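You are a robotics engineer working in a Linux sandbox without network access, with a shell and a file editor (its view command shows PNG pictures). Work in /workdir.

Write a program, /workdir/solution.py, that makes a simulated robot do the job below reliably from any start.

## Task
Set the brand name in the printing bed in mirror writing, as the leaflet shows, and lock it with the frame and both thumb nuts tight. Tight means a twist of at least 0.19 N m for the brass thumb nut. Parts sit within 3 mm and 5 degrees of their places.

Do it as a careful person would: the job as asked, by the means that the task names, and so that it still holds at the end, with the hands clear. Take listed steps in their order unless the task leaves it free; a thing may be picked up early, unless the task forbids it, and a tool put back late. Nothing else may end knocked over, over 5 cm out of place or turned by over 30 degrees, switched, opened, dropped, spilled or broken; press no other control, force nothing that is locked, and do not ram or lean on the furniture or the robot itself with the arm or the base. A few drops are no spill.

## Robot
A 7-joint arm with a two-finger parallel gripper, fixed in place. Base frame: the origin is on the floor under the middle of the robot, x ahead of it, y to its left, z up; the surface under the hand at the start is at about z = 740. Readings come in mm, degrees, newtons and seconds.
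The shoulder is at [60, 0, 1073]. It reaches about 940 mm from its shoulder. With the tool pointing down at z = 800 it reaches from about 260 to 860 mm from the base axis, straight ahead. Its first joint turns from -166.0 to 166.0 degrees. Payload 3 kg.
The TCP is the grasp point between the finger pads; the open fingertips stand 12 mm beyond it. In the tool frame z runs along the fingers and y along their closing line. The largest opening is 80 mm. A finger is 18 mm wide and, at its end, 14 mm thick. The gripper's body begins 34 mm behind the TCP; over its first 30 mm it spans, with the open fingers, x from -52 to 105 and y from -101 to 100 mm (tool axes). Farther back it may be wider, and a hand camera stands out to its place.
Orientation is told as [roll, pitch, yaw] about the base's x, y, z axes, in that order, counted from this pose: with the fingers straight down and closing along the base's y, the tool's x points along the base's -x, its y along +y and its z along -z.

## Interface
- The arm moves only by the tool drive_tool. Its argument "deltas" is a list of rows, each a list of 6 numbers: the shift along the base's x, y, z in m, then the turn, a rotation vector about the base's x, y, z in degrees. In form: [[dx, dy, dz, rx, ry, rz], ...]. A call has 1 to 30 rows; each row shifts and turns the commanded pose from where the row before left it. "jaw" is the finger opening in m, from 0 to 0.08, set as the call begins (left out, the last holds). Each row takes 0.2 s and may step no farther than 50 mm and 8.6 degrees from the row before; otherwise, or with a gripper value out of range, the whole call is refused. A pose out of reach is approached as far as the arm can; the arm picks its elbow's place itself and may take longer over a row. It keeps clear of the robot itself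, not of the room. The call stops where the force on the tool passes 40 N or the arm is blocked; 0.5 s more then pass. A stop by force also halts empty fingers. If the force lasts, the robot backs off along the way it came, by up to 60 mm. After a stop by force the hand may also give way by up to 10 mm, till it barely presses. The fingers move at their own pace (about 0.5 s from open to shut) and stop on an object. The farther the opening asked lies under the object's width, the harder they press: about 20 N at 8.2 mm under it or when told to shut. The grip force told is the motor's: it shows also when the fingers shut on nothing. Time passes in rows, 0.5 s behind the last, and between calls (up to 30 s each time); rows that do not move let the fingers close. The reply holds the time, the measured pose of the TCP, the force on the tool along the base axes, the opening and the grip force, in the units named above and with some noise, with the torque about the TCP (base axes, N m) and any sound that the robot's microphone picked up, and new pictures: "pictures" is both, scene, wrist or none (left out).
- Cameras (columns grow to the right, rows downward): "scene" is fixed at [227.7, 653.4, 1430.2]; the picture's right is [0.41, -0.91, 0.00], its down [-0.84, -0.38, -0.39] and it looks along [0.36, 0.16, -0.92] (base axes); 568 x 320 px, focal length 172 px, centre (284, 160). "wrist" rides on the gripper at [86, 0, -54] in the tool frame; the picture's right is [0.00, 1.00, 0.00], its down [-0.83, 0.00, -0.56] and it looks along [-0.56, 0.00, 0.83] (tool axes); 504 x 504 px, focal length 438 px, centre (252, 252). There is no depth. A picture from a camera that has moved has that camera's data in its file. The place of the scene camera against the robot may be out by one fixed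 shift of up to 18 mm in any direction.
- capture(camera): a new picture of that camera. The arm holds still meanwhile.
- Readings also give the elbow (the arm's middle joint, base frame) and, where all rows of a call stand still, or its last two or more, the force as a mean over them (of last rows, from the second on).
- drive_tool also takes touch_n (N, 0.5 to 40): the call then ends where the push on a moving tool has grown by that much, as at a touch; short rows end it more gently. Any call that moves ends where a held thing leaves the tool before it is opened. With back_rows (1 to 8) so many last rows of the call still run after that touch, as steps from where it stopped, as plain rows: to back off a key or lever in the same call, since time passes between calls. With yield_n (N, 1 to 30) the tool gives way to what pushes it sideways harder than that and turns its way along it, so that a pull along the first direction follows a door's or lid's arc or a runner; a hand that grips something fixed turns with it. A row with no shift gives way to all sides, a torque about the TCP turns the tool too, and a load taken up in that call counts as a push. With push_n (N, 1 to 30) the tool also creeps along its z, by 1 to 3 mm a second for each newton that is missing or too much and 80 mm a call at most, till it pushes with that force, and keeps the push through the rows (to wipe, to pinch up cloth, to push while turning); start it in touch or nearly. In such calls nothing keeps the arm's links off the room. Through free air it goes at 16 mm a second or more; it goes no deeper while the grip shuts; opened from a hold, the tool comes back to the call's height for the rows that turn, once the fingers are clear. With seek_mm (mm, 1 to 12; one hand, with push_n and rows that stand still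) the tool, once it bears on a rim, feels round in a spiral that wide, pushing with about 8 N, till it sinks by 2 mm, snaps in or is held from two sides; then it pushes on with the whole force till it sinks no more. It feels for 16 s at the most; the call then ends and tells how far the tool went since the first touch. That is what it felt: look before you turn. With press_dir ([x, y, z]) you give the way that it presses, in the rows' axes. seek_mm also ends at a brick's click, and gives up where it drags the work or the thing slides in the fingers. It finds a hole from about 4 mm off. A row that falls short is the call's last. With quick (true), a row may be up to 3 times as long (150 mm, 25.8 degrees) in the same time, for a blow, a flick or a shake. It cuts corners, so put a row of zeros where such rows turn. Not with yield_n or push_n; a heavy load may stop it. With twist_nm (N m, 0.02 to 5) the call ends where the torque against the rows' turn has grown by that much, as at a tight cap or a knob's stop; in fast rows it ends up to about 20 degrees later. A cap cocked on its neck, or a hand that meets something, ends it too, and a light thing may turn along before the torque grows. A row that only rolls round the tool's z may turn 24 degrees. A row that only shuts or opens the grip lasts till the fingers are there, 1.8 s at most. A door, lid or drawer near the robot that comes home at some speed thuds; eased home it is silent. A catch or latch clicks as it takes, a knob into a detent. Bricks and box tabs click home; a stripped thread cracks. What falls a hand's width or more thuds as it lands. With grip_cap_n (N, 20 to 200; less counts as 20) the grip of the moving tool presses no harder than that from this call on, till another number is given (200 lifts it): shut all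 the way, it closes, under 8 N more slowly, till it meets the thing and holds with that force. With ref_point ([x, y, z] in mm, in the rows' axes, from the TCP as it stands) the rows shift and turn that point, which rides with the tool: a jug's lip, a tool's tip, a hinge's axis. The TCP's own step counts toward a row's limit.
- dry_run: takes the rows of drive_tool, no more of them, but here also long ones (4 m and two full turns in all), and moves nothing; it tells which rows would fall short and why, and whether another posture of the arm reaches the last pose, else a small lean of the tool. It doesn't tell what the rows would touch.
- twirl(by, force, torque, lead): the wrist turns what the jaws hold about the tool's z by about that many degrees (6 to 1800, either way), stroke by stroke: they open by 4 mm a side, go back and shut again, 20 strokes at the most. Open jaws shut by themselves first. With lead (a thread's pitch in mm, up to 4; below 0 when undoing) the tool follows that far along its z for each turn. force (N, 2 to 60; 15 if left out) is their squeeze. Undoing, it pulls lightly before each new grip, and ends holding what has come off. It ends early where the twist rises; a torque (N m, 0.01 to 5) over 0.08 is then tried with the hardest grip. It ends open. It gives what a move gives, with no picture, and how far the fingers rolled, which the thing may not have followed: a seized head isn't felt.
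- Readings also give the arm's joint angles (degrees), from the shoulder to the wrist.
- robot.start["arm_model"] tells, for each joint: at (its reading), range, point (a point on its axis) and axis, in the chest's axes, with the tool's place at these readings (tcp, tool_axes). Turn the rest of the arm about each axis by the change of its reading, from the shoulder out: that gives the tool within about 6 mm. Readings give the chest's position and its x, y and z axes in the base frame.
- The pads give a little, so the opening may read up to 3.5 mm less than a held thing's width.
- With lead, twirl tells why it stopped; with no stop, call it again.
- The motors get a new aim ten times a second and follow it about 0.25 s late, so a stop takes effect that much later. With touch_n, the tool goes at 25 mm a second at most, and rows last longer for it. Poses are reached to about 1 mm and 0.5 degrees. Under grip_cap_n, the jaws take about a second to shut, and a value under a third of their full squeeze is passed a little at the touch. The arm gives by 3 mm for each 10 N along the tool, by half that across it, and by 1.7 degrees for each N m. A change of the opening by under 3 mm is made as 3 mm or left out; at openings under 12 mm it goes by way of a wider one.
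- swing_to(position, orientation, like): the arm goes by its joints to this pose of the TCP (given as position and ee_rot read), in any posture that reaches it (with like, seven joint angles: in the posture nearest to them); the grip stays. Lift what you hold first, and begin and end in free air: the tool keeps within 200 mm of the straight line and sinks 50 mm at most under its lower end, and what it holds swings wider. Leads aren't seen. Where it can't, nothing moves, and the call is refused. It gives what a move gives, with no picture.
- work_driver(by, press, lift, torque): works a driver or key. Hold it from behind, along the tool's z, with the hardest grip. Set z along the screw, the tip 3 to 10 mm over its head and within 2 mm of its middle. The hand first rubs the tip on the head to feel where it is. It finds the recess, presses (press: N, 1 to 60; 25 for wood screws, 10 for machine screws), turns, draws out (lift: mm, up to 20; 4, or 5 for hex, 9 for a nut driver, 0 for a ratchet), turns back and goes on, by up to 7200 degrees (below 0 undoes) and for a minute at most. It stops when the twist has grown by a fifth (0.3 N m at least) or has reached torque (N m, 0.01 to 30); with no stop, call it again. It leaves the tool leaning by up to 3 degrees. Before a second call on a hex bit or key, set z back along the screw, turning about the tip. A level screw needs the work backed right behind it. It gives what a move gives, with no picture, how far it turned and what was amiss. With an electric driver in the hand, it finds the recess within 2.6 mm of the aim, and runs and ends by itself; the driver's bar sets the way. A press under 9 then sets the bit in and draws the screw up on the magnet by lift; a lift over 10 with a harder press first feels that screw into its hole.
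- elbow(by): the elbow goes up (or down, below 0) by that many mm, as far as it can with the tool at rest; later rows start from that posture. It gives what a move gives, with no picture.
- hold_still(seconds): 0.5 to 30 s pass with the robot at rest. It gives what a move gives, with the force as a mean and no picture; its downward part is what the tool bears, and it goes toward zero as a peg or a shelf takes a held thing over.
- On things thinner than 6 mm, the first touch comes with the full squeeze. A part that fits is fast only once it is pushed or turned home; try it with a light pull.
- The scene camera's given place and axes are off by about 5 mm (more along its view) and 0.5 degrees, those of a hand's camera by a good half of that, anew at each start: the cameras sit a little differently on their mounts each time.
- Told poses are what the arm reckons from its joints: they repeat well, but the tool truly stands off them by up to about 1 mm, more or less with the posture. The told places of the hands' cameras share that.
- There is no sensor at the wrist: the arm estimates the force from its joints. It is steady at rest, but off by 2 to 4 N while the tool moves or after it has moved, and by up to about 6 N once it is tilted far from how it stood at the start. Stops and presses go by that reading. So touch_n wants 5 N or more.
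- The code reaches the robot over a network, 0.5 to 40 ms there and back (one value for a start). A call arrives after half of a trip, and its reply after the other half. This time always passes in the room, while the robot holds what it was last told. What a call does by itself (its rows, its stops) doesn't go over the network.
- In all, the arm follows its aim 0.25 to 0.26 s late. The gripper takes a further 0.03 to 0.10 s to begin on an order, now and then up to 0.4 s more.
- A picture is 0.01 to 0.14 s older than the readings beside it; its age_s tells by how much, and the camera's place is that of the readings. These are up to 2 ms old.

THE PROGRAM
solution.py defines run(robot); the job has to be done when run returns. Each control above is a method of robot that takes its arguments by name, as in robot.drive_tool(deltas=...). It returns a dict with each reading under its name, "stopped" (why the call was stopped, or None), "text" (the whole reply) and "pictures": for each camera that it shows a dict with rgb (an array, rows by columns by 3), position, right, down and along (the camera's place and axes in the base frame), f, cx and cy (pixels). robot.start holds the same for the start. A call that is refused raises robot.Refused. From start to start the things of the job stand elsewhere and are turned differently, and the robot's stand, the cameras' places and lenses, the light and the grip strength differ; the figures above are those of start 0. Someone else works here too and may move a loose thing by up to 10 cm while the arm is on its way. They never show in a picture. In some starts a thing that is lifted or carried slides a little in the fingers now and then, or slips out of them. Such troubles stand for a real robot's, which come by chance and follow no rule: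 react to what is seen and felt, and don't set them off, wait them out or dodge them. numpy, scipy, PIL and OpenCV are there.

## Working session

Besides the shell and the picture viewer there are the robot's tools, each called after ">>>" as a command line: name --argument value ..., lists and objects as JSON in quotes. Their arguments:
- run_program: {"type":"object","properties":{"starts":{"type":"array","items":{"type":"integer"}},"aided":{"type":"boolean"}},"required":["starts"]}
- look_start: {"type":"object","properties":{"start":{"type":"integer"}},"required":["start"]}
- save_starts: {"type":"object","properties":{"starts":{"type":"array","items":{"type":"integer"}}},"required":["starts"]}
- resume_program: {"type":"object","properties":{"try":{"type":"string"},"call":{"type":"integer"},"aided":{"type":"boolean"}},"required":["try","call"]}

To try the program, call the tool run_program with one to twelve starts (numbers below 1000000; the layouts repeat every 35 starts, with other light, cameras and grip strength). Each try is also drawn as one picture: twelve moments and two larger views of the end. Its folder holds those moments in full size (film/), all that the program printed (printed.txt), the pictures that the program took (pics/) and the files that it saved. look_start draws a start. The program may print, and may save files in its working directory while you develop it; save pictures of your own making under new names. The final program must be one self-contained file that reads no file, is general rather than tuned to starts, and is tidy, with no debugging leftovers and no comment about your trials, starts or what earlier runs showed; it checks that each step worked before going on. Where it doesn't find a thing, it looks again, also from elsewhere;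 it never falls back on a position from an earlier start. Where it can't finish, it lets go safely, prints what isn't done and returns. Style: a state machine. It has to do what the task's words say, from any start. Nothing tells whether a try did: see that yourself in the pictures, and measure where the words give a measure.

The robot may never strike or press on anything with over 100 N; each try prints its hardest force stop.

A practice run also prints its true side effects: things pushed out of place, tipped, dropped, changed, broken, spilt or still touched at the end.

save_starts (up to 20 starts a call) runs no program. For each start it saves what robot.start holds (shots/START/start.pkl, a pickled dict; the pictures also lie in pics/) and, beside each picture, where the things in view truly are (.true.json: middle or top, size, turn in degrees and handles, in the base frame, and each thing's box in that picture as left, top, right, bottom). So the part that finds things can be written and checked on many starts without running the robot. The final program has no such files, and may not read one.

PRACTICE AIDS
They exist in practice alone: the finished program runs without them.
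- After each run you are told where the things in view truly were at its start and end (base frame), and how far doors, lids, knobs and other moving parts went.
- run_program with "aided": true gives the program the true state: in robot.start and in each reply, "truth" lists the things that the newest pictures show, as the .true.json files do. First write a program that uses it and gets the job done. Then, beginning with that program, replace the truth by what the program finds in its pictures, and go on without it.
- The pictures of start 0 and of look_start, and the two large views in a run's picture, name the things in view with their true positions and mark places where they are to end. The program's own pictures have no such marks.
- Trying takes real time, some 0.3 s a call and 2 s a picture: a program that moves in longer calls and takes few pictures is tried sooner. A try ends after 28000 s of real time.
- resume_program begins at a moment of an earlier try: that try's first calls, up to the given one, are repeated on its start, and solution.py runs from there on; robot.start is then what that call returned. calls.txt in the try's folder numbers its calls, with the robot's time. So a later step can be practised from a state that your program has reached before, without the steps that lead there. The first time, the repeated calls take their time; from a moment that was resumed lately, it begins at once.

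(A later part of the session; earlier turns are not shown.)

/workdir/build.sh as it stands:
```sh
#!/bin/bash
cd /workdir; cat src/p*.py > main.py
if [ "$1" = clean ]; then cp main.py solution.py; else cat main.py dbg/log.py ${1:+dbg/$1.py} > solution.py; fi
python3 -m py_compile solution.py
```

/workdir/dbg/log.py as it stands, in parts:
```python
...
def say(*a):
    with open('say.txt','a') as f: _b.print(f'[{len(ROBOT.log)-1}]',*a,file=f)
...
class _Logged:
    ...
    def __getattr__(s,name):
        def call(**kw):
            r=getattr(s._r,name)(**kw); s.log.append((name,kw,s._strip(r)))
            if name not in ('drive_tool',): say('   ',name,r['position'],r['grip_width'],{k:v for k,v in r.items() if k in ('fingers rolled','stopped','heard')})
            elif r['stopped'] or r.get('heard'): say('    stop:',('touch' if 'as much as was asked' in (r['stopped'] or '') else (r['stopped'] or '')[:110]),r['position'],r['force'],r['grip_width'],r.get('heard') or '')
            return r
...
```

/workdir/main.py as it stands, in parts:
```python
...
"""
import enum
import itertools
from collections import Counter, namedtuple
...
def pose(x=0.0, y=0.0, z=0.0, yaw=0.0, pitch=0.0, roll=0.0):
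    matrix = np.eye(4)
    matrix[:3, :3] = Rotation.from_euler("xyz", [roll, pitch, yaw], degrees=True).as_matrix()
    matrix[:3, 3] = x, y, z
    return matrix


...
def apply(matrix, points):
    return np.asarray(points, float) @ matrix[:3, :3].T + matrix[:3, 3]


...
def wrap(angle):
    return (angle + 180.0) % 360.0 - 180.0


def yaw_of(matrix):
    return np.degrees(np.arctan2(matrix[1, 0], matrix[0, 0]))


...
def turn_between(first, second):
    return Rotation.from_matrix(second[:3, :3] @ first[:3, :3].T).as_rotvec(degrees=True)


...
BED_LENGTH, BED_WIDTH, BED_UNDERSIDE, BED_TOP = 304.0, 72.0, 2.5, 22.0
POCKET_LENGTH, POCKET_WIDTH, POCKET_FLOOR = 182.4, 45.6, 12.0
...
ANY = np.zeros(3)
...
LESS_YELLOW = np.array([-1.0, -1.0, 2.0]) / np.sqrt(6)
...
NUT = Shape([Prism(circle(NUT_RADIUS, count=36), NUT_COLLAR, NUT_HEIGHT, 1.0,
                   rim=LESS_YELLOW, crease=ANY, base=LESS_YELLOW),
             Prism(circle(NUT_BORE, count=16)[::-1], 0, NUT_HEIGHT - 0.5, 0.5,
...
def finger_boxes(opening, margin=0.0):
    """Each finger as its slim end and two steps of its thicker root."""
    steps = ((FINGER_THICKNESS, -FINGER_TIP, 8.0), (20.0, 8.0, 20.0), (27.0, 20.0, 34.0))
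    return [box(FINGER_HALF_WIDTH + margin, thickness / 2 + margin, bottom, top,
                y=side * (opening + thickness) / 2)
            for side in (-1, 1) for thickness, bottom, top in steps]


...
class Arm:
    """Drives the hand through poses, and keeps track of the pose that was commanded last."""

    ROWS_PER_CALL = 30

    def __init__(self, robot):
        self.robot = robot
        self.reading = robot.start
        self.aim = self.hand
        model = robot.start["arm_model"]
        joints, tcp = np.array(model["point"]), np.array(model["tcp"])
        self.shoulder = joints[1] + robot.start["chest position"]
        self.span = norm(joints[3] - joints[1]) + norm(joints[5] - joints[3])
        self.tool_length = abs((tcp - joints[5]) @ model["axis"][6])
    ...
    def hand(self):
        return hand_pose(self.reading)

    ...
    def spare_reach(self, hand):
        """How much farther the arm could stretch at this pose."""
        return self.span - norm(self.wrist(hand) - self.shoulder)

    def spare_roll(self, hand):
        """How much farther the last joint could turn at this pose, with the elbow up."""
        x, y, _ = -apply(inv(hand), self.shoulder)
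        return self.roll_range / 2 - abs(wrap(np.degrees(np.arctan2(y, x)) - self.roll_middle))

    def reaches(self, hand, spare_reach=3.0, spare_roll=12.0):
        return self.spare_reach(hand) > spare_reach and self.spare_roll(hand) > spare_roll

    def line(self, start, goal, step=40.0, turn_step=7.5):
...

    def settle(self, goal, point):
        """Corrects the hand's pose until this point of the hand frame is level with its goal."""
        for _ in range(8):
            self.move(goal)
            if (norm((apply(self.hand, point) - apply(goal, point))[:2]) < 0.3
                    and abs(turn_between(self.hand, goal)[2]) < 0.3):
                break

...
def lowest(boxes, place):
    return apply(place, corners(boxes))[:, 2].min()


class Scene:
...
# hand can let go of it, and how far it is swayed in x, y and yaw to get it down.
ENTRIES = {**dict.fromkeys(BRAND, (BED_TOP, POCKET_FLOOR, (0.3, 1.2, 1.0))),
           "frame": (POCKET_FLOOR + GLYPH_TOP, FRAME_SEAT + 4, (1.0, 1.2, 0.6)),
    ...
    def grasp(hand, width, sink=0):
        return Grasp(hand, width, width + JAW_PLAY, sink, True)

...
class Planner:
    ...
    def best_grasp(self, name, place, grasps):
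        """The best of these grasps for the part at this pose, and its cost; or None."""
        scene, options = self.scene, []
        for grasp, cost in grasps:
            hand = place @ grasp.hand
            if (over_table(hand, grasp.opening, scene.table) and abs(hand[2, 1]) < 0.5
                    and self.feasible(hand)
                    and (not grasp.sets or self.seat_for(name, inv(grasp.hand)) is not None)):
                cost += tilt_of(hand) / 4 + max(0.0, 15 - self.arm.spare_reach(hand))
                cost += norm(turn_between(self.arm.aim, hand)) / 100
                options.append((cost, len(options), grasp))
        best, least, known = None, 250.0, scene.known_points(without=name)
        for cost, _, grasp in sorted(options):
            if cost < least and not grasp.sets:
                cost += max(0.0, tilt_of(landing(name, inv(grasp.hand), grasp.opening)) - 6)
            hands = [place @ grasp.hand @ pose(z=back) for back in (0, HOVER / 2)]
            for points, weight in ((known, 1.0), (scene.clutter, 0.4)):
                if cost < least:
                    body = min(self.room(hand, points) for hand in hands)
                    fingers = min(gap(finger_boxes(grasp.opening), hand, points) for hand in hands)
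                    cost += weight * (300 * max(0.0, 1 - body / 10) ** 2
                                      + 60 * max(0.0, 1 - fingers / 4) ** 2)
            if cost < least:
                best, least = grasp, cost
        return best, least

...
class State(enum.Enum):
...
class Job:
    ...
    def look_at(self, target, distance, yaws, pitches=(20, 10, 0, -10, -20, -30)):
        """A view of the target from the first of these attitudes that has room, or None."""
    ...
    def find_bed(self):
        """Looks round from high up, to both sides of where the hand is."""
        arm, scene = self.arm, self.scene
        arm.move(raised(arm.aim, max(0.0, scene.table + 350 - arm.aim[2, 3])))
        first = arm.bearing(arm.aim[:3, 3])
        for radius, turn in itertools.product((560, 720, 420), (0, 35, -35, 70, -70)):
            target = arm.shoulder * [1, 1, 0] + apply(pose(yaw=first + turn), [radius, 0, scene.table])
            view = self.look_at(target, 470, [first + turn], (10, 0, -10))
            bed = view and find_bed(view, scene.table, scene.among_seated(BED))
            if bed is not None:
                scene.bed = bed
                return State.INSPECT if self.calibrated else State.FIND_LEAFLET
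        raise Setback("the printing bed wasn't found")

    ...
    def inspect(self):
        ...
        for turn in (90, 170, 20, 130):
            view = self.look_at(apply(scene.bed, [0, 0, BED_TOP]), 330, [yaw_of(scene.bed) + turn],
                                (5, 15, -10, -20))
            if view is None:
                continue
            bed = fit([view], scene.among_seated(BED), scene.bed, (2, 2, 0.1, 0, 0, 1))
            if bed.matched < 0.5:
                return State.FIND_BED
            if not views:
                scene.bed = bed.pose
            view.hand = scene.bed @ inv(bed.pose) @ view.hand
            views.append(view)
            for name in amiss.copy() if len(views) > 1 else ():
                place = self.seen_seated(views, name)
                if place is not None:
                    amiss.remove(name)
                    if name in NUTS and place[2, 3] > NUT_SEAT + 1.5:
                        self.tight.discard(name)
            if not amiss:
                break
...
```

```bash
cd /workdir && grep -v "stroke\|stop: touch" runs/022_start22/say.txt | sed -n '/LOCATE first nut/,$p' | cut -c1-200 | head -60; sed -i "s/        out.append('%s %.2f.*/        if st=='set': out.append('%s | %s'%(np.round(f[0].pose[:3,3],1),np.round(f[1].pose[:3,3],1)))/" t_nut.py; python3 t_nut.py | tail -12
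```

```text
[183] LOCATE first nut t=404
[184]     at (46.3 -153.5 0.1 | 0.0 0.0 45.1) grasp (0.0 0.0 14.0 | 0.0 0.0 60.0) (25.0, 37.0, 0, True) cost 0 TRUE ([45.9, -153.2, 6.2], -131, 0)
[184] PICK first nut t=407
[189]     held (0.4 0.5 -13.8 | 0.5 0.1 -90.0) change (1.1 0.5 -0.3 | 0.1 -0.5 -0.0) m0.85 s1.00
[189]     width 24.1 force 33.2 [2.7, -2.0, -1.6]
[189] SET first nut t=417
[190]     held (0.6 0.5 -14.0 | 0.4 0.0 -90.0) change (0.2 -0.0 -0.1 | -0.1 0.1 -0.0) m0.98 s1.00
[190]     bed change (-1.0 0.3 0.0 | 0.0 0.0 0.0) m0.99 s0.26
[193] TIGHTEN first nut t=424
[340] INSPECT first nut t=614
[341]     seated first nut ok (-0.1 -0.1 0.1 | 0.0 0.0 0.0) m1.00
[341] TIGHTEN first nut t=621
[490] INSPECT first nut t=815
[491]     seated first nut ok (-0.1 -0.1 0.1 | 0.0 0.0 -0.0) m1.00
[491] TIGHTEN first nut t=822
[569]     twist 0.11 0.20 0.04 0.19 0.33 0.28 0.16 0.07 0.04 0.15 0.40 0.11 32.5
[572] INSPECT first nut t=914
[573]     seated first nut ok (-0.1 -0.1 0.1 | 0.0 0.0 -0.0) m0.99
[573] LOCATE second nut t=919
[574]     at (-256.1 84.7 0.1 | 0.0 0.0 46.8) grasp (-0.2 -0.9 15.9 | 0.0 -7.5 75.0) (25.0, 37.0, 0, False) cost 28 TRUE ([-257.4, 84.1, 6.2], 130, 0) ([128.7, 0.0, 33.2], -146, 0)
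[574] PICK second nut t=922
[579]     width 23.8 force 33.1 [-0.2, -2.6, 0.0]
[579] SHIFT second nut t=932
[584]     to (-240.0 40.0 0.1 | 0.0 0.0 20.0) TRUE ([-241.1, 40.0, 6.2], 119, 0) ([128.7, 0.0, 33.2], -146, 0)
[584] INSPECT second nut t=942
[585] LOCATE second nut t=946
[586]     at (-240.0 40.4 0.1 | 0.0 0.0 46.8) grasp (0.0 0.0 14.0 | 0.0 0.0 80.0) (25.0, 37.0, 0, True) cost 0 TRUE ([-241.4, 40.0, 6.2], 119, 0) ([128.5, -0.0, 33.2], -146, 0)
[586] PICK second nut t=949
[591]     held (0.1 0.5 -13.6 | 0.2 -0.1 -90.0) change (0.3 0.5 0.1 | -0.1 -0.1 -0.0) m0.92 s1.00
[591]     width 24.1 force 33.3 [1.4, -1.6, -0.6]
[591] SET second nut t=959
[592]     held (0.3 0.5 -13.8 | 0.2 -0.2 -90.0) change (0.2 0.0 -0.2 | -0.1 -0.0 0.0) m0.90 s1.00
[592]     bed change (0.1 0.8 0.1 | 0.0 0.0 -0.0) m0.94 s0.24
[602] TIGHTEN second nut t=971
[749] INSPECT second nut t=1159
[751]     seated second nut ok (0.0 -0.2 0.2 | 0.0 0.0 0.0) m0.90
[751] TIGHTEN second nut t=1167
[900] INSPECT second nut t=1362
[902]     seated second nut ok (-0.0 -0.2 0.1 | 0.0 0.0 -0.0) m0.93
[902] TIGHTEN second nut t=1370
[1084]     twist 0.36 0.12 0.05 0.04 -0.02 0.26 0.27 0.30 0.22 0.23 -0.03 0.15 32.8
[1087] INSPECT second nut t=1599
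[1088]     seated second nut ok (0.0 -0.2 0.2 | 0.0 0.0 -0.0) m0.93
[1088] WITHDRAW second nut t=1605
023_start1 
023_start19 [ -0.1  -0.2 -13.6] | [ -0.6  -0.2 -13.3] | [  1.1  -0.1 -14.3] | [  0.4  -0.1 -13.8]
023_start2 
023_start25 [  1.4   0.2 -14.1] | [  0.8   0.1 -13.7] | [  1.9   0.2 -11.9] | [  2.1   0.1 -13.2] | [  0.4   0.1 -14.1] | [ -0.2   0.1 -13.7]
023_start26 [  1.8   0.2 -13.9] | [  0.9   0.1 -13.3] | [  0.9   0.1 -13. ] | [  0.    0.1 -12.5]
023_start27 [  1.2  -0.4 -14.1] | [  0.5  -0.4 -13.7] | [  0.4  -0.4 -14.1] | [ -0.1  -0.4 -13.7]
023_start3 [  0.7  -0.1 -14.1] | [ -0.   -0.1 -13.7] | [  0.7  -0.1 -13.6] | [  0.1  -0.2 -13.2]
023_start30 [  0.9  -0.3 -14.4] | [ -0.   -0.3 -13.8] | [  1.6  -0.3 -14.3] | [  0.9  -0.3 -13.8]
023_start33 [  1.3  -0.8 -13.9] | [  0.5  -0.8 -13.5] | [  0.8  -0.9 -13.2] | [  0.1  -0.9 -12.7]
023_start7 [  2.1  -0.1 -15.1] | [  0.7  -0.1 -14.3] | [  1.6  -0.1 -14.9] | [  0.2  -0.1 -14.1] | [  1.2  -0.1 -14.8] | [  0.3  -0.1 -14.2]
023_start8 [  0.6  -0.4 -14. ] | [ -0.1  -0.5 -13.5] | [  0.7  -0.3 -13.8] | [  0.   -0.3 -13.4]
023_start9 [  0.5  -0.2 -13.5] | [ -0.   -0.1 -13.2] | [  0.   -0.3 -13.2] | [ -0.4  -0.3 -12.9]
```

```bash
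cd /workdir && cat > ed.py <<'EOF'
def sub(fn,old,new):
    s=open(fn).read(); assert s.count(old)==1,(fn,old,s.count(old)); open(fn,'w').write(s.replace(old,new))
def between(fn,a,b,new):
    s=open(fn).read(); i=s.index(a); j=s.index(b,i); open(fn,'w').write(s[:i]+new+s[j:])
p1,p2,p3,p4,p5,p6=['src/'+n+'.py' for n in 'p1_shapes p2_vision p3_find p4_arm p5_scene p6_job'.split()]
EOF
python3 - <<'EOF'
from ed import *
sub(p1,"rim=LESS_YELLOW, crease=ANY, base=LESS_YELLOW),","rim=ANY, crease=ANY, base=ANY),")
sub(p1,"import enum\n","import contextlib\nimport enum\n")
sub(p4,'''    ROWS_PER_CALL = 30
''','''    ROWS_PER_CALL = 30
    MOST_BEARING = 115.0        # farther round to the left, the arm meets the robot's body
''')
sub(p4,'''        return self.spare_reach(hand) > spare_reach and self.spare_roll(hand) > spare_roll
''','''        return (self.spare_reach(hand) > spare_reach and self.spare_roll(hand) > spare_roll
                and self.bearing(hand[:3, 3]) < self.MOST_BEARING)
''')
sub(p4,'''    def settle(self''','''    def unwind(self):
        """Swings the elbow back up if it has drifted to one side; the hand has to be high up."""
        angles, bearing = self.reading["joint angles"], self.bearing(self.aim[:3, 3])
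        if abs(angles[2]) > 15:
            roll = self.roll_middle + wrap(bearing - yaw_of(self.aim) - self.roll_middle)
            with contextlib.suppress(self.robot.Refused):
                self.reading = self.robot.swing_to(
                    position=self.reading["position"], orientation=self.reading["ee_rot"],
                    like=[float(bearing), 0.0, 0.0, angles[3], 0.0, angles[5], float(roll)])
                self.aim = self.hand

    def settle(self''')
sub(p5,"(BED_TOP, POCKET_FLOOR, (0.3, 1.2, 1.0))","(BED_TOP, POCKET_FLOOR + 4, (0.3, 1.2, 1.0))")
sub(p5,'''                cost += norm(turn_between(self.arm.aim, hand)) / 100
''','''                cost += norm(turn_between(self.arm.aim, hand)) / 100
                cost += 2 * max(0.0, scene.table + 2 - lowest(finger_boxes(grasp.opening), hand))
''')
sub(p6,'''        for radius, turn in itertools.product((560, 720, 420), (0, 35, -35, 70, -70)):
            target = arm.shoulder * [1, 1, 0] + apply(pose(yaw=first + turn), [radius, 0, scene.table])
            view = self.look_at(target, 470, [first + turn], (10, 0, -10))
''','''        bearings = sorted(first + np.arange(-105, 106, 35),
                          key=lambda bearing: abs(bearing - first) + abs(bearing) / 10)
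        for radius, bearing in itertools.product((560, 720, 420), bearings):
            target = apply(pose(*arm.shoulder[:2], scene.table, bearing), [radius, 0, 0])
            view = self.look_at(target, 470, [bearing], (10, 0, -10))
''')
sub(p6,'''                scene.bed = bed
                return State.INSPECT if''','''                scene.bed = bed
                arm.unwind()
                return State.INSPECT if''')
sub(p6,'''            if not views:
                scene.bed = bed.pose
''','''            if not views:
                scene.bed = bed.pose
                self.arm.unwind()
''')
sub('dbg/log.py',"say('   ',name,r['position'],r['grip_width'],{k:v for k,v in r.items() if k in ('fingers rolled','stopped','heard')})","say('   ',name,r['position'],np.round(s.log[-2][2]['joint angles']),np.round(r['joint angles']),r['stopped'] or '')")
EOF
./build.sh; python3 t_plan.py 2>&1 | tail -32 | cut -c1-260; cat t_plan.py
```

```text
start0 5s T:38 shift w21 o42 xyz1,6,30 rpy0,-30,-102 -> 85mm -39deg tilt0 1.0s | frame:13 SET w56 o68 xyz28,-0,13 rpy0,0,180
start27 5s T:29 shift w36 o48 xyz3,0,27 rpy0,30,0 -> 167mm -17deg tilt0 1.1s | frame:150 shift w54 o66 xyz-119,5,15 rpy0,20,90 -> 253mm -10deg tilt0 1.3s
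start18 4s C:22 shift w22 o34 xyz-0,-2,27 rpy0,-8,90 -> 103mm 0deg tilt0 1.0s
start19 6s R:20 shift w23 o35 xyz0,0,17 rpy0,0,-90 -> 88mm 42deg tilt0 1.0s | C:20 shift w22 o34 xyz0,0,17 rpy0,0,-90 -> 75mm 23deg tilt0 1.0s | frame:26 shift w54 o66 xyz119,-5,15 rpy0,-20,90 -> 345mm -24deg tilt0 1.5s
start21 4s T:20 shift w21 o33 xyz0,0,22 rpy0,0,-90 -> 89mm -6deg tilt0 1.0s
start25 5s T:28 shift w21 o33 xyz-0,-6,20 rpy0,30,-90 -> 71mm -5deg tilt0 1.0s
start26 6s R:20 shift w23 o35 xyz0,0,17 rpy0,0,-90 -> 89mm -27deg tilt0 1.0s | I:21 shift w13 o25 xyz0,0,17 rpy0,0,-90 -> 63mm 0deg tilt0 0.9s | frame:21 shift w54 o66 xyz119,0,13 rpy0,0,90 -> 263mm 7deg tilt0 1.2s
start30 4s A:12 SET w36 o48 xyz0,0,27 rpy0,0,180 | frame:25 shift w54 o66 xyz119,2,14 rpy-0,10,90 -> 391mm 1deg tilt0 1.5s
start32 8s A:10 SET w36 o48 xyz0,0,27 rpy0,0,180 | I:20 shift w13 o25 xyz0,0,22 rpy0,0,-90 -> 59mm -5deg tilt0 0.9s | T:32 shift w21 o33 xyz0,0,27 rpy0,0,90 -> 65mm -5deg tilt0 0.9s | frame:21 shift w54 o66 xyz119,0,13 rpy0,0,90 -> 309mm 1deg tilt0 1.9s | firs
start33 8s A:21 shift w26 o38 xyz0,0,17 rpy0,0,-90 -> 72mm -4deg tilt0 1.0s | R:20 shift w36 o48 xyz0,0,24 rpy0,0,0 -> 94mm -26deg tilt0 1.0s | C:26 shift w22 o34 xyz0,4,26 rpy0,-15,-90 -> 74mm 16deg tilt0 0.9s | frame:25 shift w54 o66 xyz119,-2,14 rpy0,-10,90
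start34 7s A:70 shift w36 o66 xyz-5,-2,31 rpy-0,-30,24 -> 82mm -4deg tilt0 1.0s
start4 8s A:20 shift w26 o38 xyz0,0,17 rpy0,0,-90 -> 74mm 30deg tilt0 1.0s | R:20 shift w23 o35 xyz0,0,17 rpy0,0,-90 -> 76mm 38deg tilt0 1.0s | C:26 shift w36 o48 xyz3,-0,27 rpy0,-22,180 -> 66mm -5deg tilt0 1.0s | frame:28 shift w54 o66 xyz-119,-5,15 rpy0,-20,
start6 5s A:27 shift w26 o38 xyz0,5,21 rpy0,-22,-90 -> 79mm 31deg tilt0 1.0s | frame:35 shift w54 o66 xyz-119,-5,15 rpy0,20,-90 -> 202mm 147deg tilt0 1.4s
start9 5s M:23 shift w36 o48 xyz1,-0,28 rpy0,-7,180 -> 170mm -41deg tilt0 1.0s | R:16 SET w36 o48 xyz-0,0,27 rpy0,0,0 | frame:25 shift w54 o66 xyz-119,-2,14 rpy0,-10,90 -> 354mm 55deg tilt0 1.6s
from data import *
import time,sys
def desc(g):
    r=Rotation.from_matrix(g.hand[:3,:3]).as_euler('xyz',degrees=True)
    return f"{'SET' if g.sets else 'shift'} w{g.width:.0f} o{g.opening:.0f} xyz{g.hand[0,3]:.0f},{g.hand[1,3]:.0f},{g.hand[2,3]:.0f} rpy{r[0]:.0f},{r[1]:.0f},{r[2]:.0f}"
for run in [r for r in SURVEYS if len(sys.argv)<2 or r.split('start')[1] in sys.argv[1:]]:
    d=survey(run); sc=scene_of(d); pl=Planner(d['arm'],sc); out=[]; t0=time.time()
    for n in [*BRAND,'frame',*NUTS]:
        P=sc.loose[n]; g,c=pl.best_grasp(n,P,[*moving_grasps(n),*setting_grasps(n)])
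        if not g: out.append(f'{n}:NONE')
        elif c>8 or not g.sets:
                o=f'{n}:{c:.0f} {desc(g)}'
                if not g.sets:
                    d['arm'].aim=raised(P@g.hand,60); t=time.time()
                    F=pl.free_place(n,inv(squared(g.hand)),g.opening)
                    o+=' -> '+('NOWHERE' if F is None else f'{apart(F,P):.0f}mm {wrap(yaw_of(F)-yaw_of(P)):.0f}deg tilt{tilt_of(F):.0f}')+f' {time.time()-t:.1f}s'
                out.append(o)
        sc.take(n); sc.seat(n)
    print(run[4:],f'{time.time()-t0:.0f}s',' | '.join(out),flush=True)
```

```bash
cd /workdir && ls && wc -l src/*.py && cat build.sh
```

```text
__pycache__
base.py
blocks11.pkl
build.sh
cal11.pkl
data.py
dbg
ed.py
lg.py
main.py
meas.py
meas2.py
meas3.py
meas4.py
meas5.py
ov.py
pics
pv.py
resume.py
runs
sh.py
sheet.py
shots
solution.py
src
src_v1
src_v2
src_v3
start0
sy.py
t_bed.py
t_br.py
t_det.py
t_fp.py
t_fr.py
t_ins.py
t_map.py
t_nut.py
t_plan.py
t_plan2.py
t_post.py
t_right.py
t_sil.py
t_sil2.py
t_st.py
t_tilt.py
tab.py
tab2.py
v
  293 src/p1_shapes.py
  209 src/p2_vision.py
  274 src/p3_find.py
  160 src/p4_arm.py
  347 src/p5_scene.py
  510 src/p6_job.py
 1793 total
#!/bin/bash
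cd /workdir; cat src/p*.py > main.py
if [ "$1" = clean ]; then cp main.py solution.py; else cat main.py dbg/log.py ${1:+dbg/$1.py} > solution.py; fi
python3 -m py_compile solution.py
```

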